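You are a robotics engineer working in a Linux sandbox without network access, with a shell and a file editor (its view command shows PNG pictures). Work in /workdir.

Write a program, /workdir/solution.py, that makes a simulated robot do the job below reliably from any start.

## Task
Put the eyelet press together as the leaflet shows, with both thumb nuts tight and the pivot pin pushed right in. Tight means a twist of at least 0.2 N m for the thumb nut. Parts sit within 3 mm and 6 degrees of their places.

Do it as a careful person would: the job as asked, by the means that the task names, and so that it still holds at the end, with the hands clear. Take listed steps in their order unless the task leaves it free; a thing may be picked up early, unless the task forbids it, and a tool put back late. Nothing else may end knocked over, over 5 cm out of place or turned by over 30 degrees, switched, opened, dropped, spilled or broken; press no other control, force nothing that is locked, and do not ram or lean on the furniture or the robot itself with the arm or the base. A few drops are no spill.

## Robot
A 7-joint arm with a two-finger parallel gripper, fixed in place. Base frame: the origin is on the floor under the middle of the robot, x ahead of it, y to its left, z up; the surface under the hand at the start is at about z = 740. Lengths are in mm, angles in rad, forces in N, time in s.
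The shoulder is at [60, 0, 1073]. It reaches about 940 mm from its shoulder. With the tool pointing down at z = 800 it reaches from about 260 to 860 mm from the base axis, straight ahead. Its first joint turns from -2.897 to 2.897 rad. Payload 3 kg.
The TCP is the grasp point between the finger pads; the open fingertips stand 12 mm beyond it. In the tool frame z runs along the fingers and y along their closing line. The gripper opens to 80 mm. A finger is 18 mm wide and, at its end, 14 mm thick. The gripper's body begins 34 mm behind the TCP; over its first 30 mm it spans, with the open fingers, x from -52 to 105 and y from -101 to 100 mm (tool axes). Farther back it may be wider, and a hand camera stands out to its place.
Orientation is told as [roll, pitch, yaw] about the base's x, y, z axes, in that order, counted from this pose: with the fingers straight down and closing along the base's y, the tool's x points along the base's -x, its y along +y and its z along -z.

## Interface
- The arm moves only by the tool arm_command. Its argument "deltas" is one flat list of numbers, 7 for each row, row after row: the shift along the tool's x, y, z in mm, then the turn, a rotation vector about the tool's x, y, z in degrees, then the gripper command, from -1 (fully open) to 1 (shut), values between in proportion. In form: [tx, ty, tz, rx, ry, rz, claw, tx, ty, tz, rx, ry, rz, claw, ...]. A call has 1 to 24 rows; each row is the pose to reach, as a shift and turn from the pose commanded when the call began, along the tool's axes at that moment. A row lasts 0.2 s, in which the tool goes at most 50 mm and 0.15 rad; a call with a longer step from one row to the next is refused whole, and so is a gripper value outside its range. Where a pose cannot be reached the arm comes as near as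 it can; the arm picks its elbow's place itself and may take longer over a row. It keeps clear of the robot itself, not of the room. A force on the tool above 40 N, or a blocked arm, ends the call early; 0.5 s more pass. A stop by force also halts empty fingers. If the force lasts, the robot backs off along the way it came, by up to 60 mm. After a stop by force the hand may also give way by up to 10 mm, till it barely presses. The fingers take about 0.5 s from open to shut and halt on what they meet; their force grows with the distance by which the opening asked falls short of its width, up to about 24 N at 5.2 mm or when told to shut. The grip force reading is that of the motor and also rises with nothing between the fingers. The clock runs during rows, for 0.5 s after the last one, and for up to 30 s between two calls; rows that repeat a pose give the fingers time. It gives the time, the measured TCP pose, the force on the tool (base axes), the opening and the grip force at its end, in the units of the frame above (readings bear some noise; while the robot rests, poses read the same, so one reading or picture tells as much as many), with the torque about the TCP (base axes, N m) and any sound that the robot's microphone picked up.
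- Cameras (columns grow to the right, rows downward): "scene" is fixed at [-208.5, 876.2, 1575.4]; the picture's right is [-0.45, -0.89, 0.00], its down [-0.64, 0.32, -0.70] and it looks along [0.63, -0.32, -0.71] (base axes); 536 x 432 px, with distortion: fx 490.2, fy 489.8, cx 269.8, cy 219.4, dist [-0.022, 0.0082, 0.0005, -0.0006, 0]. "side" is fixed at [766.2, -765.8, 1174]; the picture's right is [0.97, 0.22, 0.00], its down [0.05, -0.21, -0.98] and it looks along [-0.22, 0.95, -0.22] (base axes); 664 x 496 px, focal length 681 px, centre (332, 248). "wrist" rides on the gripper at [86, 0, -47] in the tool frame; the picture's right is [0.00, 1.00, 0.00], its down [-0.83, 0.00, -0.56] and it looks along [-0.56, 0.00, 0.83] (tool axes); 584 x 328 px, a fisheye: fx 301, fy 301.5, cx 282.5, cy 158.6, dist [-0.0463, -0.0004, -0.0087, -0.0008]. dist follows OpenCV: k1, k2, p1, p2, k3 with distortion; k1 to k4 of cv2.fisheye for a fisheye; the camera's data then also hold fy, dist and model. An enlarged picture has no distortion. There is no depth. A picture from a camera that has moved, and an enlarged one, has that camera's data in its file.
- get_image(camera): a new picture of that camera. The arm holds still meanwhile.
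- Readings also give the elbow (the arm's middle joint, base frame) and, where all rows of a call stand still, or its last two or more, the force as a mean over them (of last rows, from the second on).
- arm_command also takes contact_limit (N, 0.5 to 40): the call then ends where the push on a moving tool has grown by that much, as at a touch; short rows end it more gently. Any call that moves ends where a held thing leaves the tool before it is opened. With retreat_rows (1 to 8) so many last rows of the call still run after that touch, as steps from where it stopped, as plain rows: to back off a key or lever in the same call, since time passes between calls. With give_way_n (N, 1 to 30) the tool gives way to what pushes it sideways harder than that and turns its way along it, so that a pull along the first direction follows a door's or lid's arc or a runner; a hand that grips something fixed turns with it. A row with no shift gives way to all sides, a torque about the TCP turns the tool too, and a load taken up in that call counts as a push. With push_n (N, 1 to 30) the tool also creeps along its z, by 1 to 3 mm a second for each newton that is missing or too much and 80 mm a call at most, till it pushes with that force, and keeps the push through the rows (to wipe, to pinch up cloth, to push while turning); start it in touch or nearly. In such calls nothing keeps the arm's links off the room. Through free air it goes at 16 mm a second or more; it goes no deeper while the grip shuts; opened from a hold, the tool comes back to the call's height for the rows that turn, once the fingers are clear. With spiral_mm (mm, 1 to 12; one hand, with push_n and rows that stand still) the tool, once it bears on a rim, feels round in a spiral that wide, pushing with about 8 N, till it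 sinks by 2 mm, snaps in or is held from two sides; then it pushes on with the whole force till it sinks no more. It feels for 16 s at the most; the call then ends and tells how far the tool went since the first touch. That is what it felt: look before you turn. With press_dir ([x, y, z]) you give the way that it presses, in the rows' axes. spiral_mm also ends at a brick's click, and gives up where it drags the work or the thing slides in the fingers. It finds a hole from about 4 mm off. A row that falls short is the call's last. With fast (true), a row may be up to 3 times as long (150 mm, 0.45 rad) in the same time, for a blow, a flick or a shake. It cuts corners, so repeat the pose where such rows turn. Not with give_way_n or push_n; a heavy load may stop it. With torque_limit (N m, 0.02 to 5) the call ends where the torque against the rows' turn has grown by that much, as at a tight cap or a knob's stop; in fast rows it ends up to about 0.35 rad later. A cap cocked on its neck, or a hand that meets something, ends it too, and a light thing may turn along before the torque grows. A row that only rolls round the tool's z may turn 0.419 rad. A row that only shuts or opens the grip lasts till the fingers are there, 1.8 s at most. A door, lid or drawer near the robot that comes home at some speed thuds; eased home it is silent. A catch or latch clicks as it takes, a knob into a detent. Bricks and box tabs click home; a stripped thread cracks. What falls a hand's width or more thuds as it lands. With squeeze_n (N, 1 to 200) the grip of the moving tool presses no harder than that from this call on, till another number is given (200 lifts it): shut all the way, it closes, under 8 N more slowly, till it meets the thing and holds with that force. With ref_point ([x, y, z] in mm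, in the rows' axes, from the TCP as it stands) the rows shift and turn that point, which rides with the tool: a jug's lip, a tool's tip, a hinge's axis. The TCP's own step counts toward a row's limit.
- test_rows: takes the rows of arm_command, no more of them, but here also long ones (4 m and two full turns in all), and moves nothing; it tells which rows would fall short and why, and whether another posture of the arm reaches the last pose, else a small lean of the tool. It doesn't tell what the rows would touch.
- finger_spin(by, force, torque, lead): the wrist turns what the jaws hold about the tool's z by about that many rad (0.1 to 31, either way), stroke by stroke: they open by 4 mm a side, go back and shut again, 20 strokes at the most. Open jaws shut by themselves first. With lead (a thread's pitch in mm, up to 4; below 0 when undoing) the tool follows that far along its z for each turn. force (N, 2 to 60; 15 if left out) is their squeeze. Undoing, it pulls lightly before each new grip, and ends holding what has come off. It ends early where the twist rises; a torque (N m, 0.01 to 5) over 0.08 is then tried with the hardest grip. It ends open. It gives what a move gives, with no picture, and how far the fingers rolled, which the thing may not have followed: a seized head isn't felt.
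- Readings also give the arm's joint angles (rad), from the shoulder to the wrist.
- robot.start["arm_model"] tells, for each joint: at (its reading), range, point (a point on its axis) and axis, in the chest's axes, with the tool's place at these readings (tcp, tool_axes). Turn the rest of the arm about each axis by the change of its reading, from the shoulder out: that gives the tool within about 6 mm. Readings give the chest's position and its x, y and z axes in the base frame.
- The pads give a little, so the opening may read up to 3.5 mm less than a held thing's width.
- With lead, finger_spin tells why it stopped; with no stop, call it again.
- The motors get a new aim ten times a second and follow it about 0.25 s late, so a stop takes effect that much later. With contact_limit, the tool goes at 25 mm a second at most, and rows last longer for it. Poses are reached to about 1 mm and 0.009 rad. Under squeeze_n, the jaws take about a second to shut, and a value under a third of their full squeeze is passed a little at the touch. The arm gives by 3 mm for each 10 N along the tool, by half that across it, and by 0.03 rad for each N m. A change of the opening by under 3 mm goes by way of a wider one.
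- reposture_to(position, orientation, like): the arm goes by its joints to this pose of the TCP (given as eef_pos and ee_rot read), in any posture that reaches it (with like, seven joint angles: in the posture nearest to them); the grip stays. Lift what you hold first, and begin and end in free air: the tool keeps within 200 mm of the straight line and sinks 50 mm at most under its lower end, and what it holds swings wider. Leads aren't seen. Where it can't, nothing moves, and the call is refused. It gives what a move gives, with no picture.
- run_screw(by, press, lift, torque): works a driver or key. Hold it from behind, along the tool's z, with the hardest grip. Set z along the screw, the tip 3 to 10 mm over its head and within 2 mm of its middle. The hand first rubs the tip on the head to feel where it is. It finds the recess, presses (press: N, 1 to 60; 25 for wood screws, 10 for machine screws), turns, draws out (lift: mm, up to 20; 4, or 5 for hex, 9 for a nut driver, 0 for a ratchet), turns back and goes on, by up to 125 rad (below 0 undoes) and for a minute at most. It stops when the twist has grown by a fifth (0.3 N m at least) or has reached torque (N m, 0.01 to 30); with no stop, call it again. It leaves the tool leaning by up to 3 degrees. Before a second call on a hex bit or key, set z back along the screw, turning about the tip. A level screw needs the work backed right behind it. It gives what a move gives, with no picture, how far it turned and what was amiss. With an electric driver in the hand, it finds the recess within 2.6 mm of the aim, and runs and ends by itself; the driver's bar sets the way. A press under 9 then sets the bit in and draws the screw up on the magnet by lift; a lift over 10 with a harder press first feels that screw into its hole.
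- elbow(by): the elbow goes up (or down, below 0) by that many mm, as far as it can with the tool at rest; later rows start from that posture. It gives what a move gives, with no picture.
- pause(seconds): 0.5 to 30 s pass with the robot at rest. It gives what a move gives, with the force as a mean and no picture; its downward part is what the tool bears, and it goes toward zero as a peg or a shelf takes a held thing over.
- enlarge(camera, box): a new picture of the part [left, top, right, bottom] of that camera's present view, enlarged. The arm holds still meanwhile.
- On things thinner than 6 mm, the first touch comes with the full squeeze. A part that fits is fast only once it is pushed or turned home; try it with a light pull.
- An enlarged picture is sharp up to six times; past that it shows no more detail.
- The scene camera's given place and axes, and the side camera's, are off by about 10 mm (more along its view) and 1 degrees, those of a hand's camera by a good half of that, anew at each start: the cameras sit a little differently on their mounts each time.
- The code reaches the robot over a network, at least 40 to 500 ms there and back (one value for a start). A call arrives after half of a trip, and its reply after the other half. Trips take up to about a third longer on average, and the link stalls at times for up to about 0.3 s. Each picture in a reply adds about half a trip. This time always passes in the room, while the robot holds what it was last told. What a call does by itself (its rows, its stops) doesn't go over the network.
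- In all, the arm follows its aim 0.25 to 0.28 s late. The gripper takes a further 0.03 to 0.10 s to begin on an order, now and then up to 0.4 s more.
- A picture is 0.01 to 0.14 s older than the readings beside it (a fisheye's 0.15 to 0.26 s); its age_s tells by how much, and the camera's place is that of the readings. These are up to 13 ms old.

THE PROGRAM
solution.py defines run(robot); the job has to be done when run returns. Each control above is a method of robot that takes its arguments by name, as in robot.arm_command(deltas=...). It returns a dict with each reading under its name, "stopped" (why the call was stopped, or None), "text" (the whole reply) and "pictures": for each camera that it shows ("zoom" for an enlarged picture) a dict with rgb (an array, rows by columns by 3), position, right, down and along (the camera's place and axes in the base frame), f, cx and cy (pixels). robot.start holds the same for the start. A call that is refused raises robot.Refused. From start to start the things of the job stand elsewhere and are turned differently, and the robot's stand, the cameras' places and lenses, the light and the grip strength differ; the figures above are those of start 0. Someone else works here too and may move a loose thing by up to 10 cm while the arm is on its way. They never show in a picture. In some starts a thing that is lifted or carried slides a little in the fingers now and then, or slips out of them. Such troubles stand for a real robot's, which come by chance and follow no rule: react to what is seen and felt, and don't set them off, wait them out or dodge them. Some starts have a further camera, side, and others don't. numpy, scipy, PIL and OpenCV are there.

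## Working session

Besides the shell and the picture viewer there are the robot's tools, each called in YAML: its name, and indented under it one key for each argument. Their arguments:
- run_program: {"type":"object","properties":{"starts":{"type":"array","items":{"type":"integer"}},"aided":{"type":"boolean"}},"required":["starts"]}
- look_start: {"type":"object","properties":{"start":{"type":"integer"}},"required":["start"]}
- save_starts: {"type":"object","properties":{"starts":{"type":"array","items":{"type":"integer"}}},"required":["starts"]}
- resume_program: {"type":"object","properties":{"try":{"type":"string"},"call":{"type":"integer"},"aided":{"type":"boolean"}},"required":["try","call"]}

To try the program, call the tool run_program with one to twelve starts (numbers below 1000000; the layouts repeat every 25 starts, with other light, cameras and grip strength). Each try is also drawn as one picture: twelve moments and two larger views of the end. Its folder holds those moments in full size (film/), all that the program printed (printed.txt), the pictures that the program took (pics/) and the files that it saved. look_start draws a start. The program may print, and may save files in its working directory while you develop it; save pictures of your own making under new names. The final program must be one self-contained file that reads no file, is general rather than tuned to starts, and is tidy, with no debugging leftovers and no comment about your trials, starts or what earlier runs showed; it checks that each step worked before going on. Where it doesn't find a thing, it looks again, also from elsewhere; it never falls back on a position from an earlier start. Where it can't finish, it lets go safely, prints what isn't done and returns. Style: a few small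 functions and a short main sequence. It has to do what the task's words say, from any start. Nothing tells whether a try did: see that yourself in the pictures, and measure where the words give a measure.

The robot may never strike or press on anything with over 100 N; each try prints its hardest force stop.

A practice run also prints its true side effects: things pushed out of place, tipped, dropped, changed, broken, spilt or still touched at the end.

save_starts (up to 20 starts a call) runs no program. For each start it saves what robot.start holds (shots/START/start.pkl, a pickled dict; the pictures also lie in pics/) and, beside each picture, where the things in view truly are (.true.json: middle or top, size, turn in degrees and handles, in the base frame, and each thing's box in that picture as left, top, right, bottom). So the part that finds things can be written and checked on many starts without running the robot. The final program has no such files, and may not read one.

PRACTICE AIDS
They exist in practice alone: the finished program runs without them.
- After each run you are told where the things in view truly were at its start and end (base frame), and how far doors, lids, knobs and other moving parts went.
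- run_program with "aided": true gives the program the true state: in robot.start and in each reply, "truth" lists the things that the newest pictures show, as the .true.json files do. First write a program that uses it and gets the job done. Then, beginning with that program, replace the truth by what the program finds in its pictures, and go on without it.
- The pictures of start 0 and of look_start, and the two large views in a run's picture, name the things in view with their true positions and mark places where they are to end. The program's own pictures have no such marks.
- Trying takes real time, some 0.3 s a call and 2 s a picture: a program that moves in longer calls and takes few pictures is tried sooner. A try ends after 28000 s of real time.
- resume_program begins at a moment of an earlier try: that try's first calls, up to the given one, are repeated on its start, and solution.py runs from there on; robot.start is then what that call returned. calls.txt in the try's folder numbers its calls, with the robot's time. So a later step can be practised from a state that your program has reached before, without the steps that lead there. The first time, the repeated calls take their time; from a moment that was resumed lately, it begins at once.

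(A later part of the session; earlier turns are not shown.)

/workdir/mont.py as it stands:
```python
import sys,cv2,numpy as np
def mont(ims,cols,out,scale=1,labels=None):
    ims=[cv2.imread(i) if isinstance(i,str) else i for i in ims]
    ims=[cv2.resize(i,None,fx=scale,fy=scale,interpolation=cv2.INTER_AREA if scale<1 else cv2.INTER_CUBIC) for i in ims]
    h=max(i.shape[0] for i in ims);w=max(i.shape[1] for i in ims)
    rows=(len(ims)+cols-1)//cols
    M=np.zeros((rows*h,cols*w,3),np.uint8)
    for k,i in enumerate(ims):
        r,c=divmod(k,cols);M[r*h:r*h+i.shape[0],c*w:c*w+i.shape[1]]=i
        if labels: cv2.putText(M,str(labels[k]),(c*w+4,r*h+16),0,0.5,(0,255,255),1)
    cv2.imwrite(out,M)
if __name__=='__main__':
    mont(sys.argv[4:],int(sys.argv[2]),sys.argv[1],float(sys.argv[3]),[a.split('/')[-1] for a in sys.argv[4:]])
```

View /workdir/m.png

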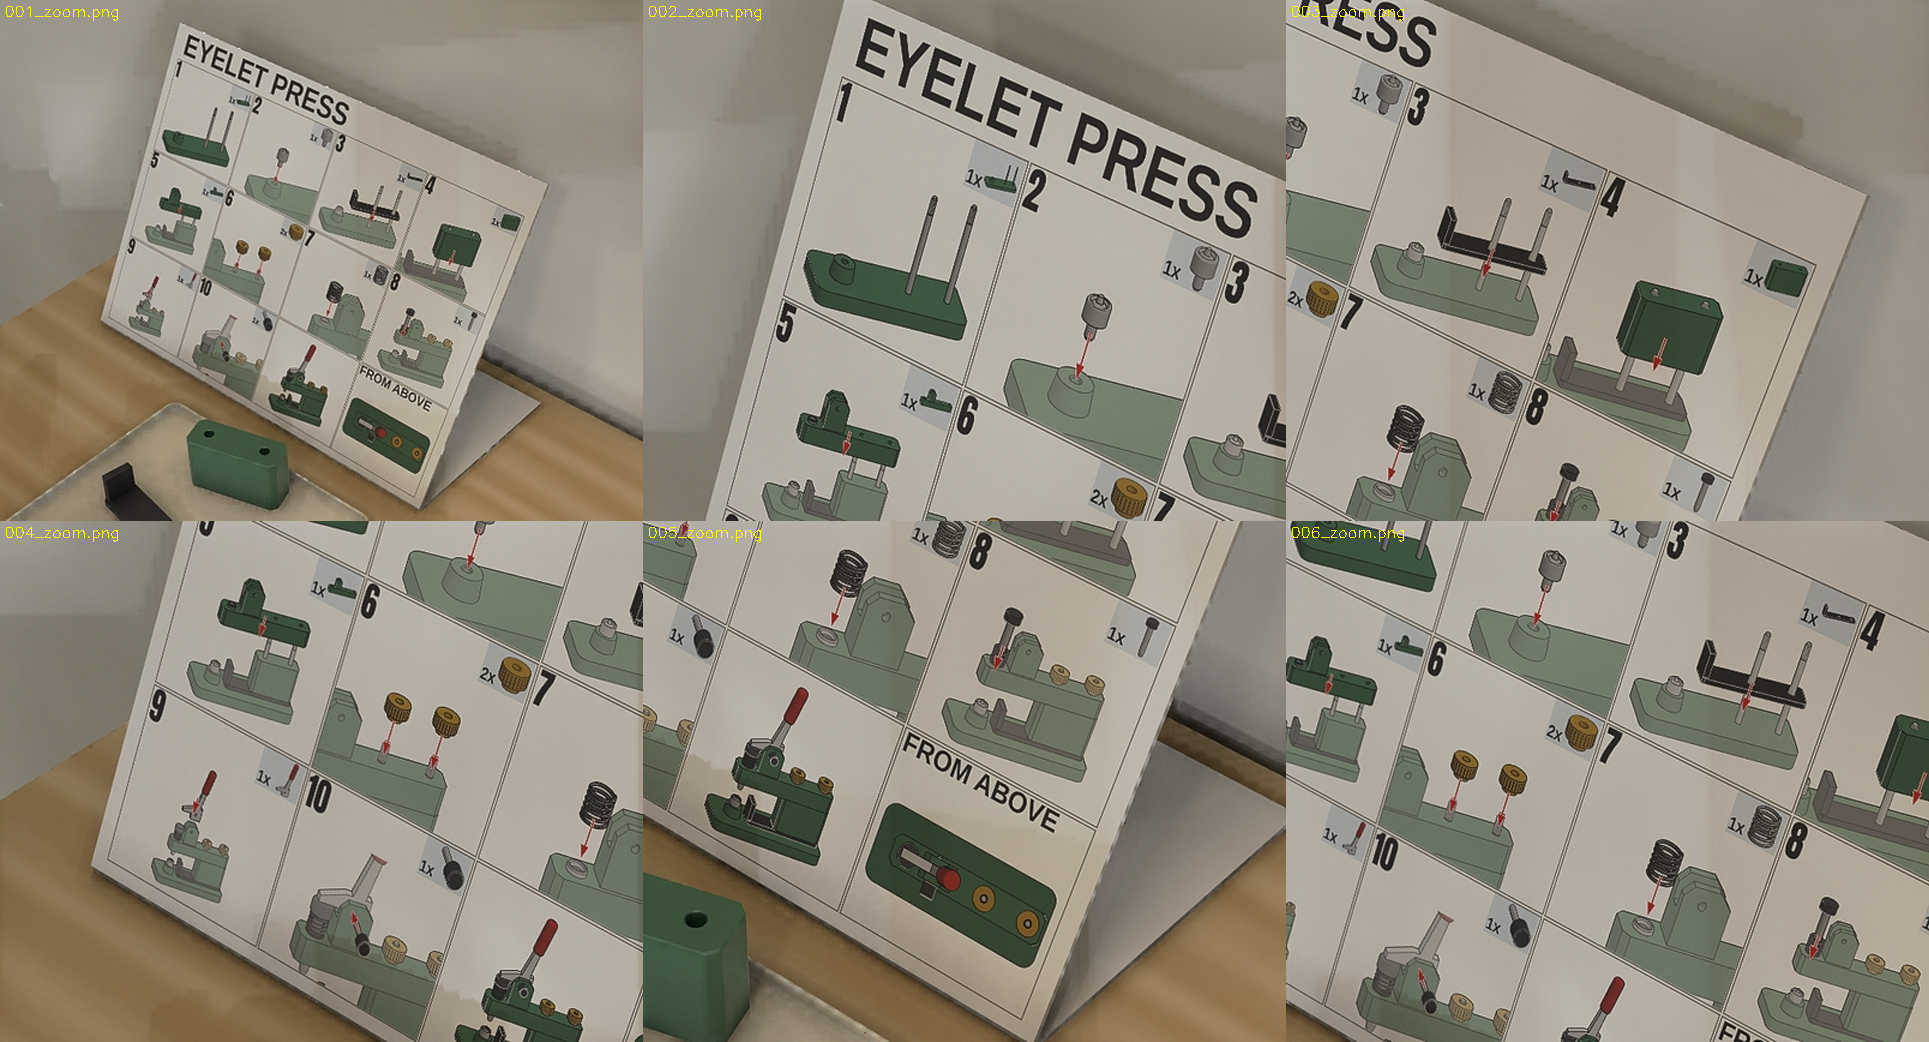

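View /workdir/m2.png

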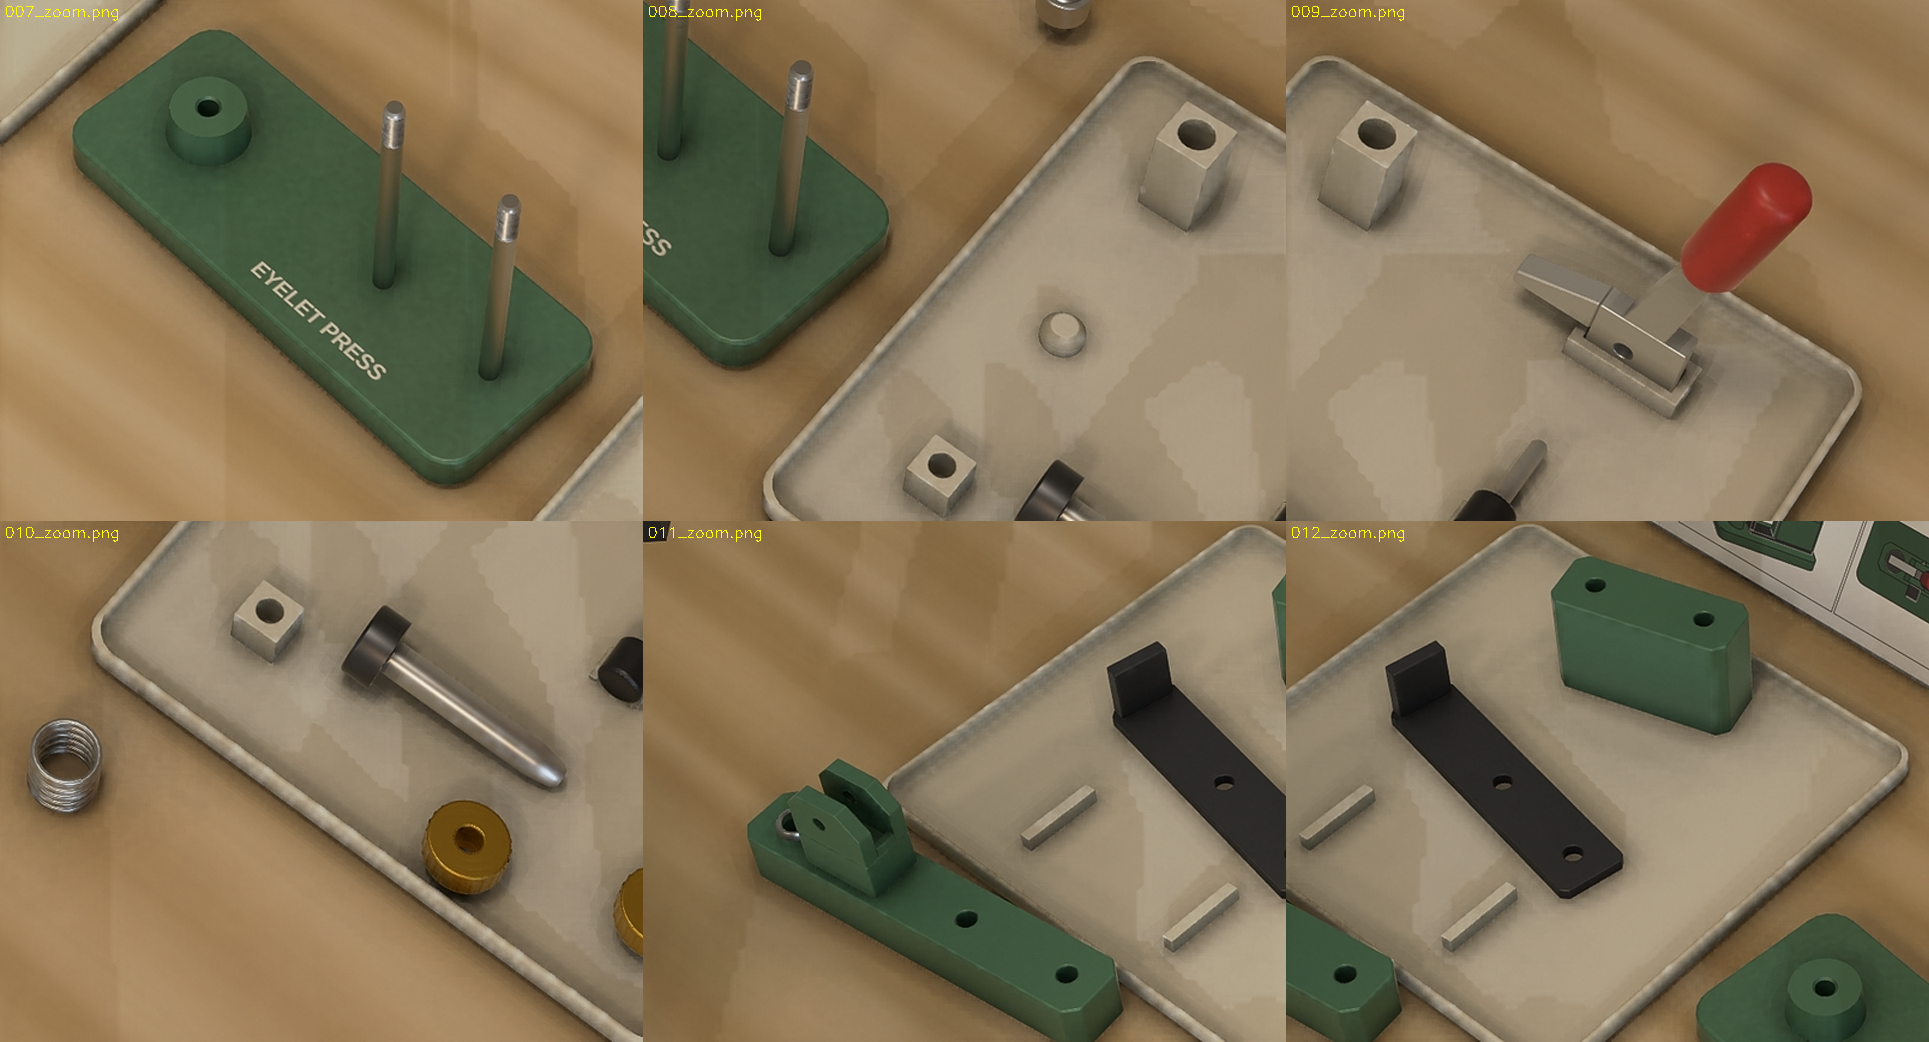

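look_start:
  start: 15

```text
time_s: 0.0
eef_pos: [166.4, 495.1, 982.9]
ee_rot: [0.0, 0.0, 0.0]
wrist_force: [0.4, -0.2, -0.3]
wrist_torque: [0.0, 0.02, 0.0]
grip_width: 80.0
finger_force: 0.1
joint angles: [1.344, -0.007, 0.016, 2.323, 0.0, 0.826, 1.36]
elbow: [74.8, 78.1, 1388.2]
chest position: [-0.1, -0.1, 1073.0]
chest axes: [[1.0, 0.0, 0.0], [0.0, 1.0, 0.0], [0.0, 0.0, 1.0]]
pictures: runs/004_start15/pics/000_scene.png, runs/004_start15/pics/000_wrist.png, runs/004_start15/pics/000_side.png
```

```bash
cd /workdir; cat > tl2.py <<'E'
import json,glob,pickle,sys,numpy as np
def truth(s):
    T={}
    for c in ('scene','side','wrist'):
        try: th=json.load(open(f'shots/{s}/pics/000_{c}.true.json'))['things']
        except: continue
        for t in th: T[(t['name'],tuple(t['centre']))]=t
    return list(T.values())
if __name__=='__main__':
  names=sorted({t['name'] for s in range(25) for t in truth(s)})
  for n in names:
    print('==',n)
    out=[]
    for s in range(25):
        for t in truth(s):
            if t['name']==n: 
                c=t['centre'];sz=t['size'];out.append(f"{s}:r{np.hypot(*c[:2]):.0f} az{np.degrees(np.arctan2(c[1],c[0])):.0f} z{c[2]:.0f} y{t['yaw']:.0f} t{t['tilt']}")
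    print(sz,' | '.join(out))
E
python3 tl2.py
```

```text
== column block
[89.0, 34.0, 55.0] 0:r614 az71 z767 y142 t0 | 1:r897 az41 z767 y-34 t0 | 2:r847 az26 z771 y65 t0 | 3:r825 az2 z767 y14 t0 | 4:r517 az1 z767 y-78 t0 | 5:r843 az67 z771 y-65 t0 | 6:r869 az49 z767 y28 t0 | 7:r772 az14 z767 y68 t0 | 8:r603 az32 z767 y91 t0 | 9:r766 az13 z771 y-114 t0 | 10:r506 az-2 z767 y165 t0 | 11:r782 az15 z767 y107 t0 | 12:r539 az7 z767 y163 t0 | 13:r757 az53 z767 y29 t0 | 14:r775 az57 z771 y-62 t0 | 15:r809 az57 z771 y151 t0 | 16:r897 az43 z767 y170 t0 | 17:r866 az62 z771 y-44 t0 | 18:r785 az53 z771 y-48 t0 | 19:r516 az16 z767 y-170 t0 | 20:r874 az60 z771 y119 t0 | 21:r793 az59 z771 y140 t0 | 22:r827 az47 z767 y61 t0 | 23:r761 az14 z771 y-90 t0 | 24:r748 az-47 z767 y47 t0
== edge gauge
[142.0, 34.0, 34.0] 0:r589 az55 z765 y119 t6 | 1:r663 az70 z765 y27 t6 | 2:r712 az35 z769 y-120 t0 | 3:r627 az37 z765 y10 t6 | 4:r561 az19 z767 y-147 t8 | 5:r641 az70 z766 y150 t14 | 6:r624 az72 z765 y62 t6 | 7:r702 az41 z766 y122 t11 | 8:r806 az23 z765 y68 t4 | 9:r550 az15 z766 y73 t16 | 10:r628 az27 z769 y78 t0 | 11:r755 az38 z769 y79 t7 | 12:r701 az38 z769 y124 t0 | 13:r680 az73 z769 y-48 t0 | 14:r832 az43 z757 y80 t0 | 15:r720 az59 z761 y-56 t0 | 16:r657 az58 z767 y121 t18 | 17:r692 az66 z769 y45 t10 | 18:r672 az66 z769 y100 t0 | 19:r635 az26 z769 y115 t0 | 20:r612 az39 z757 y-68 t0 | 21:r668 az57 z768 y-51 t19 | 22:r651 az64 z769 y18 t0 | 23:r679 az17 z761 y-97 t0 | 24:r535 az-26 z765 y111 t6
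== lower die
[20.0, 20.0, 29.0] 0:r918 az22 z754 y-43 t0 | 1:r851 az20 z758 y148 t0 | 2:r657 az-7 z758 y95 t0 | 3:r576 az-23 z754 y-25 t0 | 4:r600 az-32 z754 y-147 t0 | 5:r791 az24 z758 y-105 t0 | 6:r677 az54 z754 y-90 t0 | 7:r657 az-5 z758 y80 t0 | 8:r571 az-22 z754 y-87 t0 | 9:r852 az-22 z754 y-150 t0 | 10:r633 az-22 z758 y-94 t0 | 11:r683 az-20 z754 y-39 t0 | 12:r736 az3 z754 y-179 t0 | 13:r836 az18 z754 y175 t0 | 14:r657 az18 z754 y-101 t0 | 15:r850 az32 z754 y84 t0 | 16:r891 az14 z754 y-30 t0 | 17:r807 az27 z758 y-66 t0 | 18:r659 az14 z754 y52 t0 | 19:r600 az-17 z754 y178 t0 | 20:r708 az25 z758 y5 t0 | 21:r750 az21 z758 y-123 t0 | 22:r770 az34 z758 y70 t0 | 23:r748 az-31 z758 y-63 t0 | 24:r641 az-39 z754 y11 t0
== narrow cream tray
[220.0, 240.0, 44.0] 0:r750 az27 z762 y-45 t0 | 2:r688 az-16 z762 y-90 t0 | 3:r694 az-16 z762 y-91 t0 | 5:r736 az30 z762 y-45 t0 | 8:r688 az-16 z762 y-90 t0 | 9:r743 az-27 z762 y-90 t0 | 10:r743 az-27 z762 y-90 t0 | 11:r668 az-7 z762 y-90 t0 | 12:r688 az-16 z762 y-90 t0 | 14:r768 az23 z762 y-45 t0 | 19:r743 az-27 z762 y-90 t0 | 20:r833 az21 z762 y-45 t0 | 22:r753 az27 z762 y-45 t0 | 23:r722 az-23 z762 y-90 t0 | 24:r719 az-67 z762 y-132 t0
== pivot pin
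[16.0, 16.0, 46.0] 0:r764 az24 z752 y-45 t90 | 1:r830 az22 z752 y-45 t90 | 2:r701 az-18 z752 y-90 t90 | 3:r706 az-19 z752 y-91 t90 | 4:r718 az-22 z752 y-90 t90 | 5:r748 az28 z752 y-45 t90 | 6:r764 az24 z752 y-45 t90 | 7:r687 az-14 z752 y-90 t90 | 8:r701 az-18 z752 y-90 t90 | 9:r761 az-29 z752 y-90 t90 | 10:r761 az-29 z752 y-90 t90 | 11:r676 az-10 z752 y-90 t90 | 12:r701 az-18 z752 y-90 t90 | 13:r764 az24 z752 y-45 t90 | 14:r783 az21 z752 y-45 t90 | 15:r806 az18 z752 y-45 t90 | 16:r830 az22 z752 y-45 t90 | 17:r830 az22 z752 y-45 t90 | 18:r806 az18 z752 y-45 t90 | 19:r761 az-29 z752 y-90 t90 | 20:r850 az19 z752 y-45 t90 | 21:r850 az19 z752 y-45 t90 | 22:r767 az25 z752 y-45 t90 | 23:r738 az-26 z752 y-90 t90 | 24:r737 az-70 z752 y-132 t90
== press base
[215.0, 85.0, 123.0] 0:r698 az46 z801 y-45 t0 | 1:r749 az42 z801 y-45 t0 | 2:r802 az1 z801 y-167 t0 | 3:r596 az5 z801 y97 t0 | 4:r648 az1 z801 y-90 t0 | 5:r804 az46 z801 y-150 t0 | 6:r654 az44 z801 y-129 t0 | 7:r618 az10 z801 y71 t0 | 8:r601 az10 z801 y-168 t0 | 9:r664 az-3 z801 y-173 t0 | 10:r645 az-9 z801 y-84 t0 | 11:r584 az16 z801 y-13 t0 | 12:r649 az5 z801 y-92 t0 | 13:r702 az43 z801 y-137 t0 | 14:r628 az43 z801 y54 t0 | 15:r689 az37 z801 y-52 t0 | 16:r749 az42 z801 y-45 t0 | 17:r668 az42 z801 y-31 t0 | 18:r726 az36 z801 y-160 t0 | 19:r709 az-7 z801 y-77 t0 | 20:r797 az38 z801 y-103 t0 | 21:r603 az39 z801 y46 t0 | 22:r612 az48 z801 y-156 t0 | 23:r602 az-4 z801 y-90 t0 | 24:r521 az-53 z801 y146 t0
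== press head
[189.0, 34.0, 72.0] 0:r772 az63 z780 y-169 t0 | 1:r815 az64 z780 y-65 t0 | 2:r759 az28 z780 y-97 t0 | 3:r737 az26 z780 y-91 t0 | 4:r707 az23 z780 y-81 t0 | 5:r799 az70 z780 y-51 t0 | 6:r775 az68 z780 y-42 t0 | 7:r803 az27 z780 y-111 t0 | 8:r734 az25 z780 y-90 t0 | 9:r683 az14 z780 y-90 t0 | 10:r695 az18 z780 y-96 t0 | 11:r836 az29 z780 y76 t0 | 12:r737 az24 z780 y87 t0 | 13:r774 az68 z780 y-52 t0 | 14:r736 az63 z780 y-54 t0 | 15:r599 az65 z776 y-38 t0 | 16:r813 az62 z780 y133 t0 | 17:r798 az61 z780 y-43 t0 | 18:r718 az56 z780 y-48 t0 | 19:r683 az14 z780 y-90 t0 | 20:r635 az63 z776 y131 t0 | 21:r851 az40 z776 y59 t0 | 22:r779 az67 z780 y-43 t0 | 23:r564 az29 z776 y-107 t0 | 24:r695 az-25 z780 y72 t0
== press lever
[74.0, 21.0, 129.0] 0:r832 az26 z809 y-45 t0 | 1:r897 az24 z809 y-45 t0 | 2:r770 az-17 z809 y-90 t0 | 3:r775 az-17 z809 y-91 t0 | 4:r786 az-20 z809 y-90 t0 | 5:r818 az29 z809 y-45 t0 | 6:r833 az26 z809 y-45 t0 | 7:r757 az-13 z809 y-90 t0 | 8:r770 az-17 z809 y-90 t0 | 9:r826 az-27 z809 y-90 t0 | 10:r825 az-27 z809 y-90 t0 | 11:r748 az-9 z809 y-90 t0 | 12:r770 az-17 z809 y-90 t0 | 13:r832 az26 z809 y-45 t0 | 14:r850 az23 z809 y-45 t0 | 15:r870 az20 z809 y-45 t0 | 16:r897 az24 z809 y-45 t0 | 17:r897 az24 z809 y-45 t0 | 18:r870 az20 z809 y-45 t0 | 19:r825 az-27 z809 y-90 t0 | 20:r916 az21 z809 y-45 t0 | 21:r916 az21 z809 y-45 t0 | 22:r835 az27 z809 y-45 t0 | 23:r804 az-23 z809 y-90 t0 | 24:r802 az-67 z809 y-132 t0
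== press ram
[26.0, 26.0, 76.0] 0:r619 az37 z750 y86 t83 | 1:r645 az47 z749 y89 t83 | 2:r581 az13 z749 y67 t83 | 3:r678 az-1 z749 y133 t83 | 4:r763 az-31 z749 y54 t83 | 5:r566 az35 z749 y-66 t83 | 6:r918 az17 z749 y-52 t83 | 7:r726 az-21 z754 y-150 t75 | 8:r919 az2 z749 y154 t83 | 9:r724 az-26 z753 y90 t83 | 10:r836 az-12 z749 y-101 t83 | 11:r825 az-19 z749 y104 t83 | 12:r434 az-23 z750 y-49 t83 | 13:r898 az34 z749 y44 t83 | 14:r691 az7 z749 y77 t83 | 15:r733 az18 z753 y-132 t83 | 16:r687 az31 z756 y-96 t96 | 17:r825 az39 z749 y-136 t83 | 18:r837 az14 z758 y-170 t91 | 19:r520 az-18 z750 y-38 t83 | 20:r816 az15 z753 y-178 t83 | 21:r610 az29 z749 y47 t83 | 22:r919 az28 z750 y-97 t83 | 23:r600 az-33 z750 y-171 t83 | 24:r592 az-72 z756 y-155 t96
== return spring
[24.0, 24.0, 22.0] 0:r823 az42 z751 y115 t0 | 1:r794 az26 z755 y2 t0 | 2:r863 az-11 z751 y-149 t0 | 3:r670 az-24 z755 y18 t0 | 4:r768 az6 z751 y-7 t0 | 5:r608 az44 z751 y-76 t0 | 6:r621 az19 z751 y-161 t0 | 7:r746 az-1 z751 y130 t0 | 8:r632 az-4 z751 y55 t0 | 9:r539 az-18 z751 y101 t0 | 10:r701 az-33 z755 y55 t0 | 11:r496 az-3 z751 y-90 t0 | 12:r566 az-33 z751 y125 t0 | 13:r921 az21 z751 y-135 t0 | 14:r630 az33 z751 y-157 t0 | 15:r607 az21 z751 y-72 t0 | 16:r836 az27 z755 y-113 t0 | 17:r905 az37 z751 y-6 t0 | 18:r772 az21 z755 y65 t0 | 19:r912 az-18 z751 y-62 t0 | 20:r650 az21 z751 y-83 t0 | 21:r834 az35 z751 y127 t0 | 22:r815 az43 z751 y65 t0 | 23:r737 az1 z751 y147 t0 | 24:r741 az-54 z751 y-152 t0
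== thumb nut
[26.0, 25.0, 16.0] 0:r670 az33 z752 y126 t0 | 0:r687 az25 z752 y-129 t0 | 1:r571 az15 z748 y126 t0 | 1:r738 az8 z748 y9 t0 | 2:r554 az-17 z748 y-56 t0 | 2:r679 az-30 z748 y22 t0 | 3:r646 az-18 z752 y93 t0 | 3:r611 az-35 z748 y103 t0 | 4:r667 az-18 z752 y-8 t0 | 4:r596 az-38 z748 y-56 t0 | 5:r593 az24 z748 y157 t0 | 5:r718 az24 z752 y-43 t0 | 6:r565 az29 z748 y46 t0 | 6:r667 az24 z752 y-8 t0 | 7:r516 az-11 z748 y-123 t0 | 7:r652 az-19 z752 y-114 t0 | 8:r626 az-21 z752 y153 t0 | 8:r727 az-29 z748 y-139 t0 | 9:r605 az-29 z748 y148 t0 | 9:r685 az-29 z752 y-78 t0 | 10:r607 az-34 z748 y-38 t0 | 10:r653 az-43 z748 y-7 t0 | 11:r530 az-18 z748 y-23 t0 | 11:r616 az-24 z748 y168 t0 | 12:r503 az-18 z748 y-11 t0 | 12:r595 az-19 z752 y137 t0 | 13:r607 az24 z748 y-89 t0 | 13:r766 az12 z748 y56 t0 | 14:r700 az27 z752 y-48 t0 | 14:r748 az16 z752 y-168 t0 | 15:r711 az14 z752 y143 t0 | 15:r759 az11 z752 y-12 t0 | 16:r700 az13 z748 y76 t0 | 16:r799 az14 z748 y94 t0 | 17:r697 az28 z752 y-132 t0 | 17:r772 az18 z752 y-135 t0 | 18:r621 az18 z748 y-59 t0 | 18:r806 az6 z748 y96 t0 | 19:r697 az-28 z752 y124 t0 | 19:r755 az-33 z752 y-98 t0 | 20:r714 az11 z748 y-66 t0 | 20:r748 az8 z748 y146 t0 | 21:r778 az24 z752 y142 t0 | 21:r736 az10 z748 y-76 t0 | 22:r647 az16 z748 y20 t0 | 22:r786 az15 z748 y70 t0 | 23:r642 az-28 z752 y37 t0 | 23:r763 az-35 z748 y106 t0 | 24:r544 az-66 z748 y49 t0 | 24:r605 az-79 z748 y-143 t0
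== wide cream tray
[250.0, 240.0, 12.0] 6:r775 az68 z746 y-42 t0 | 8:r734 az25 z746 y-90 t0 | 9:r683 az14 z746 y-90 t0 | 12:r734 az25 z746 y-90 t0 | 13:r774 az68 z746 y-52 t0 | 14:r736 az63 z746 y-54 t0 | 15:r732 az58 z746 y-45 t0 | 21:r784 az58 z746 y-46 t0
```

```bash
cd /workdir; python3 mont.py m.png 2 1.5 runs/004_start15/pics/000_scene.png runs/004_start15/pics/000_side.png runs/004_start15/pics/000_wrist.png; python3 - <<'E'
import pickle,numpy as np
from tl2 import truth
for s in range(40):
    d=pickle.load(open(f'shots/{s}/start.pkl','rb'))
    p=d['pictures']
    w=p['wrist']
    print(s,d['eef_pos'],np.round(w['position']-d['eef_pos'],1),w['f'],w['cx'],w['cy'],w['dist'],w['along'],w['right'],p['scene']['position'],p['scene']['f'],p['side']['position'] if 'side' in p else None)
for s in (0,25,1,26):
    print([(t['name'],t['centre'],t['yaw']) for t in truth(s)])
E
```

```text
0 [504.6, 178.4, 1010.4] [-85.5  -0.3  46.4] 301.0 282.5 158.6 [-0.0463 -0.0004 -0.0087 -0.0008] [ 0.5611  0.0015 -0.8277] [-1.4e-03  1.0e+00  8.0e-04] [-208.5  876.2 1575.4] 490.2 [ 766.2 -765.8 1174. ]
1 [179.1, 389.7, 1018.4] [-85.1  -0.2  45.6] 301.0 282.5 158.6 [-0.0463 -0.0004 -0.0087 -0.0008] [ 5.626e-01  1.000e-04 -8.268e-01] [0.0012 1.     0.001 ] [ 472.6 -156.4 1708.7] 451.8 [-576.  1206.6 1250.1]
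2 [512.5, -43.1, 1036.2] [-86.   -0.3  46.7] 301.0 282.5 158.6 [-0.0463 -0.0004 -0.0087 -0.0008] [ 0.5618 -0.     -0.8272] [5.e-04 1.e+00 4.e-04] [ 285.5  799.1 1431.2] 470.8 [ 221.  -727.1 1165.8]
3 [377.7, -64.1, 1056.3] [-85.1  -0.3  46.8] 301.0 282.5 158.6 [-0.0463 -0.0004 -0.0087 -0.0008] [ 5.618e-01 -8.000e-04 -8.273e-01] [2.7e-03 1.0e+00 9.0e-04] [ 235.5  664.2 1630. ] 482.7 [   87.9 -1098.7  1274.7]
4 [370.3, 173.1, 1088.5] [-85.9   0.5  46.6] 301.0 282.5 158.6 [-0.0463 -0.0004 -0.0087 -0.0008] [ 0.5613 -0.001  -0.8276] [ 7.e-04  1.e+00 -7.e-04] [ 378.4  608.9 1675.1] 496.0 [ 174.2  886.6 1128.8]
5 [452.0, 278.4, 1082.0] [-85.9   0.6  46.4] 301.0 282.5 158.6 [-0.0463 -0.0004 -0.0087 -0.0008] [ 5.630e-01  7.000e-04 -8.265e-01] [8.0e-04 1.0e+00 1.3e-03] [-567.9  507.9 1838. ] 563.9 [ 597.4 -379.5 1087.9]
6 [71.1, 493.2, 1031.7] [-86.4   0.   46.6] 301.0 282.5 158.6 [-0.0463 -0.0004 -0.0087 -0.0008] [ 5.618e-01  1.000e-04 -8.273e-01] [-4.e-04  1.e+00 -1.e-04] [ 736.8 -684.6 1570.7] 563.9 [-341.1 1012.8 1240.7]
7 [478.2, 81.5, 1092.9] [-85.8   0.3  46.4] 301.0 282.5 158.6 [-0.0463 -0.0004 -0.0087 -0.0008] [ 5.609e-01  3.000e-04 -8.280e-01] [-0.e+00  1.e+00  4.e-04] [ -101.8 -1172.6  1818.8] 563.9 [  15.  1307.6 1209.6]
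8 [521.1, 114.3, 987.6] [-85.4   0.3  46.6] 301.0 282.5 158.6 [-0.0463 -0.0004 -0.0087 -0.0008] [ 5.623e-01  4.000e-04 -8.269e-01] [-1.e-03  1.e+00 -2.e-04] [ 391.4 -852.9 1775. ] 550.8 [ 366.5  937.9 1222.8]
9 [469.2, -66.2, 1012.1] [-86.1  -0.3  46.2] 301.0 282.5 158.6 [-0.0463 -0.0004 -0.0087 -0.0008] [ 0.5619 -0.0017 -0.8273] [-2.0e-04  1.0e+00 -2.2e-03] [  122.6 -1046.8  1553.1] 563.9 [-329.8 -929.1 1111.5]
10 [340.7, -345.6, 1048.2] [-85.6  -0.4  46.5] 301.0 282.5 158.6 [-0.0463 -0.0004 -0.0087 -0.0008] [ 5.620e-01 -8.000e-04 -8.271e-01] [ 0.     1.    -0.001] [ 273.8  494.7 1646. ] 455.2 [-203.1  973.9 1158.8]
11 [409.0, -11.7, 1056.3] [-86.   -0.7  46.3] 301.0 282.5 158.6 [-0.0463 -0.0004 -0.0087 -0.0008] [ 5.623e-01 -4.000e-04 -8.270e-01] [1.6e-03 1.0e+00 6.0e-04] [ 192.4  828.1 1541. ] 472.6 [-123.3 -501.  1081.8]
12 [493.7, 150.6, 984.3] [-85.6  -0.6  46.4] 301.0 282.5 158.6 [-0.0463 -0.0004 -0.0087 -0.0008] [ 0.5634  0.0012 -0.8261] [-3.1e-03  1.0e+00 -7.0e-04] [  43.4 -882.5 1735.6] 563.9 [-145.3  788.  1299.7]
13 [167.3, 421.6, 1043.0] [-85.1  -0.5  46.7] 301.0 282.5 158.6 [-0.0463 -0.0004 -0.0087 -0.0008] [ 5.612e-01  3.000e-04 -8.277e-01] [-1.2e-03  1.0e+00 -4.0e-04] [ 751.9 -319.5 1414.2] 476.8 [-348.1  969.1 1214.2]
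14 [360.7, 324.3, 1024.5] [-85.1   0.2  46.2] 301.0 282.5 158.6 [-0.0463 -0.0004 -0.0087 -0.0008] [ 5.626e-01  3.000e-04 -8.267e-01] [-6.e-04  1.e+00  0.e+00] [ 802.4 -340.6 1424. ] 455.6 [-769.5  608.  1427.6]
15 [166.4, 495.1, 982.9] [-85.5  -0.5  46.6] 301.0 282.5 158.6 [-0.0463 -0.0004 -0.0087 -0.0008] [ 5.618e-01 -8.000e-04 -8.273e-01] [ 1.1e-03  1.0e+00 -3.0e-04] [ 469.  -205.2 1604.2] 498.5 [ 984.7 -716.1 1168.4]
16 [394.4, 114.8, 1024.8] [-86.7  -0.3  46.6] 301.0 282.5 158.6 [-0.0463 -0.0004 -0.0087 -0.0008] [ 5.626e-01  4.000e-04 -8.267e-01] [-1.3e-03  1.0e+00 -4.0e-04] [-150.3  918.4 1509.8] 487.3 [ 582.3 -846.7 1229. ]
17 [475.1, 98.4, 1028.9] [-86.2   0.2  46.7] 301.0 282.5 158.6 [-0.0463 -0.0004 -0.0087 -0.0008] [ 0.5632 -0.0015 -0.8264] [ 4.0e-04  1.0e+00 -1.5e-03] [-626.3  520.2 1639.4] 563.9 [-277.1 1042.9 1138. ]
18 [416.3, 12.0, 1021.1] [-86.    0.3  46.8] 301.0 282.5 158.6 [-0.0463 -0.0004 -0.0087 -0.0008] [ 0.5629 -0.     -0.8265] [-3.e-04  1.e+00 -3.e-04] [-487.3  832.  1735.7] 563.9 [-813.   602.8 1230. ]
19 [436.4, -141.7, 989.2] [-85.5   0.6  46.3] 301.0 282.5 158.6 [-0.0463 -0.0004 -0.0087 -0.0008] [ 5.621e-01 -2.000e-04 -8.270e-01] [ 1.e-04  1.e+00 -2.e-04] [ 345.9  601.1 1588.8] 443.5 [   49.4 -1153.4  1259.1]
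20 [465.7, 279.1, 1005.8] [-85.8  -0.9  46.2] 301.0 282.5 158.6 [-0.0463 -0.0004 -0.0087 -0.0008] [ 0.5621  0.0021 -0.8271] [-3.e-03  1.e+00  5.e-04] [-114.5  753.5 1585.2] 478.7 [ 809.3 -424.8 1248.8]
21 [212.2, 496.6, 996.1] [-86.    0.4  46.5] 301.0 282.5 158.6 [-0.0463 -0.0004 -0.0087 -0.0008] [ 5.622e-01 -5.000e-04 -8.271e-01] [ 2.e-04  1.e+00 -4.e-04] [ 497.5 -310.7 1516.3] 500.8 [-418.   710.8 1082. ]
22 [470.1, 120.4, 1032.6] [-85.7   0.4  46.7] 301.0 282.5 158.6 [-0.0463 -0.0004 -0.0087 -0.0008] [ 0.563  -0.0013 -0.8264] [ 1.1e-03  1.0e+00 -8.0e-04] [-223.9  813.1 1539.1] 478.5 [-775.2  572.4 1428.8]
23 [387.8, -291.7, 1082.8] [-86.1   0.4  46.6] 301.0 282.5 158.6 [-0.0463 -0.0004 -0.0087 -0.0008] [ 0.5621  0.0011 -0.8271] [1.0e-04 1.0e+00 1.5e-03] [ 225.6  763.7 1957.2] 563.9 [-105.3  676.6 1190. ]
24 [96.6, -375.9, 1019.9] [-85.4  -0.6  45.9] 301.0 282.5 158.6 [-0.0463 -0.0004 -0.0087 -0.0008] [ 5.635e-01 -2.000e-04 -8.262e-01] [4.e-04 1.e+00 0.e+00] [ 614.1  369.2 1476.3] 425.1 [-340.7 -767.7 1299.1]
25 [76.7, 414.1, 1076.7] [-86.   -0.5  46.9] 301.0 282.5 158.6 [-0.0463 -0.0004 -0.0087 -0.0008] [ 0.5604  0.0021 -0.8282] [-9.0e-04  1.0e+00  1.9e-03] [ 452.7 -228.9 1591.6] 483.1 [ 795.2 -390.2 1084.2]
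26 [152.2, 474.3, 1014.5] [-85.5   0.5  46.7] 301.0 282.5 158.6 [-0.0463 -0.0004 -0.0087 -0.0008] [ 0.562   0.     -0.8272] [-5.e-04  1.e+00 -3.e-04] [ 592.5 -316.4 1542.9] 446.8 [-484.3  439.8 1193.2]
27 [484.6, -22.7, 1045.2] [-86.4   0.3  46.5] 301.0 282.5 158.6 [-0.0463 -0.0004 -0.0087 -0.0008] [ 5.625e-01 -7.000e-04 -8.268e-01] [1.5e-03 1.0e+00 3.0e-04] [ -82.1  758.7 1765.6] 563.9 [ 261.5 1262.  1302.6]
28 [461.5, 80.7, 1028.9] [-85.7   0.7  46.5] 301.0 282.5 158.6 [-0.0463 -0.0004 -0.0087 -0.0008] [ 5.626e-01  3.000e-04 -8.267e-01] [-4.e-04  1.e+00 -0.e+00] [  78.4 1049.8 1682.7] 563.9 [   69.9 -1053.5  1383.3]
29 [391.5, -286.8, 1052.6] [-85.6   0.2  46.6] 301.0 282.5 158.6 [-0.0463 -0.0004 -0.0087 -0.0008] [ 0.5616  0.0014 -0.8275] [-2.0e-04  1.0e+00  1.5e-03] [ 352.9  577.7 1692.4] 492.5 [ 255.9 -862.3 1204.7]
30 [274.9, 443.7, 1033.2] [-85.6  -0.5  46.8] 301.0 282.5 158.6 [-0.0463 -0.0004 -0.0087 -0.0008] [ 0.5613 -0.0009 -0.8276] [-4.0e-04  1.0e+00 -1.4e-03] [ 843.4 -794.7 1875.7] 563.9 [ 479.9 -730.7 1246.2]
31 [470.9, 92.4, 1032.2] [-86.    0.1  46.7] 301.0 282.5 158.6 [-0.0463 -0.0004 -0.0087 -0.0008] [ 0.5618  0.001  -0.8273] [-1.8e-03  1.0e+00 -1.0e-04] [-327.7  713.  1532.6] 451.7 [-865.   677.  1272.1]
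32 [449.3, -21.2, 1002.4] [-85.5  -0.4  46.4] 301.0 282.5 158.6 [-0.0463 -0.0004 -0.0087 -0.0008] [ 5.626e-01 -2.000e-04 -8.267e-01] [5.e-04 1.e+00 1.e-04] [ 321.1  784.7 1607.6] 471.0 [ 193.8 1024.3 1078.9]
33 [365.5, 424.1, 1044.6] [-86.    0.6  46.6] 301.0 282.5 158.6 [-0.0463 -0.0004 -0.0087 -0.0008] [ 5.621e-01  3.000e-04 -8.271e-01] [2.e-04 1.e+00 5.e-04] [ 362.9  627.2 1645.5] 461.2 [ 149.7 -633.8 1275.1]
34 [376.2, -306.3, 1073.1] [-85.9  -0.5  46.4] 301.0 282.5 158.6 [-0.0463 -0.0004 -0.0087 -0.0008] [ 5.629e-01  1.000e-04 -8.265e-01] [2.e-04 1.e+00 2.e-04] [ 246.5  590.5 1605.5] 473.2 [  -6.7 -709.2 1201.6]
35 [403.7, 164.5, 1083.5] [-86.3  -0.4  46.4] 301.0 282.5 158.6 [-0.0463 -0.0004 -0.0087 -0.0008] [ 0.5621  0.     -0.8271] [-0.0016  1.     -0.0011] [  21.4 -884.6 1723.5] 563.9 [ 389.3  817.6 1298.9]
36 [396.2, 395.3, 1014.5] [-85.7   0.4  46.7] 301.0 282.5 158.6 [-0.0463 -0.0004 -0.0087 -0.0008] [ 5.613e-01  7.000e-04 -8.276e-01] [-1.e-03  1.e+00  1.e-04] [  12.3 -790.  1651.3] 563.9 [ 388.5 1101.9 1154.9]
37 [411.7, -233.1, 1037.5] [-85.8   0.4  46.6] 301.0 282.5 158.6 [-0.0463 -0.0004 -0.0087 -0.0008] [ 5.629e-01 -5.000e-04 -8.265e-01] [ 8.e-04  1.e+00 -0.e+00] [ 341.7  901.9 1508.1] 436.5 [-117.7  886.5 1096.6]
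38 [288.5, 429.4, 996.9] [-86.3  -0.1  46.5] 301.0 282.5 158.6 [-0.0463 -0.0004 -0.0087 -0.0008] [ 5.613e-01 -1.000e-04 -8.276e-01] [-8.e-04  1.e+00 -6.e-04] [ 593.6 -323.7 1980.9] 563.9 [ 535.2 -821.8 1249.7]
39 [367.9, 422.1, 1038.6] [-85.2   0.1  46.8] 301.0 282.5 158.6 [-0.0463 -0.0004 -0.0087 -0.0008] [ 5.630e-01 -7.000e-04 -8.265e-01] [ 1.2e-03  1.0e+00 -1.0e-04] [-720.2  391.6 1563.1] 563.9 [ 792.2 -432.3 1255.3]
[('press base', [486.0, 501.0, 801.0], -45.0), ('lower die', [851.0, 345.0, 754.0], -43.0), ('edge gauge', [339.0, 482.0, 765.0], 119.0), ('column block', [197.0, 582.0, 767.0], 142.0), ('press head', [347.0, 690.0, 780.0], -169.0), ('return spring', [610.0, 552.0, 751.0], 115.0), ('press ram', [496.0, 371.0, 750.0], 86.0), ('press lever', [747.0, 367.0, 809.0], -45.0), ('pivot pin', [697.0, 314.0, 752.0], -45.0), ('thumb nut', [565.0, 361.0, 752.0], 126.0), ('thumb nut', [622.0, 291.0, 752.0], -129.0), ('narrow cream tray', [670.0, 338.0, 762.0], -45.0)]
[('press base', [486.0, 501.0, 801.0], -45.0), ('lower die', [851.0, 345.0, 754.0], -43.0), ('edge gauge', [339.0, 482.0, 765.0], 119.0), ('column block', [197.0, 582.0, 767.0], 142.0), ('press head', [347.0, 690.0, 780.0], -169.0), ('return spring', [610.0, 552.0, 751.0], 115.0), ('press ram', [496.0, 371.0, 750.0], 86.0), ('press lever', [747.0, 367.0, 809.0], -45.0), ('pivot pin', [697.0, 314.0, 752.0], -45.0), ('thumb nut', [565.0, 361.0, 752.0], 126.0), ('thumb nut', [622.0, 291.0, 752.0], -129.0)]
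[('press base', [557.0, 501.0, 801.0], -45.0), ('lower die', [800.0, 289.0, 758.0], 148.0), ('edge gauge', [229.0, 622.0, 765.0], 27.0), ('column block', [678.0, 587.0, 767.0], -34.0), ('press head', [359.0, 732.0, 780.0], -65.0), ('return spring', [714.0, 347.0, 755.0], 2.0), ('press ram', [437.0, 475.0, 749.0], 89.0), ('press lever', [818.0, 367.0, 809.0], -45.0), ('pivot pin', [768.0, 314.0, 752.0], -45.0), ('thumb nut', [552.0, 146.0, 748.0], 126.0), ('thumb nut', [731.0, 102.0, 748.0], 9.0)]
[('press base', [557.0, 501.0, 801.0], -45.0), ('lower die', [800.0, 289.0, 758.0], 148.0), ('edge gauge', [229.0, 622.0, 765.0], 27.0), ('column block', [678.0, 587.0, 767.0], -34.0), ('press head', [359.0, 732.0, 780.0], -65.0), ('return spring', [714.0, 347.0, 755.0], 2.0), ('press ram', [437.0, 475.0, 749.0], 89.0), ('press lever', [818.0, 367.0, 809.0], -45.0), ('pivot pin', [768.0, 314.0, 752.0], -45.0), ('thumb nut', [552.0, 146.0, 748.0], 126.0), ('thumb nut', [731.0, 102.0, 748.0], 9.0), ('wide cream tray', [370.0, 710.0, 746.0], -42.0)]
```

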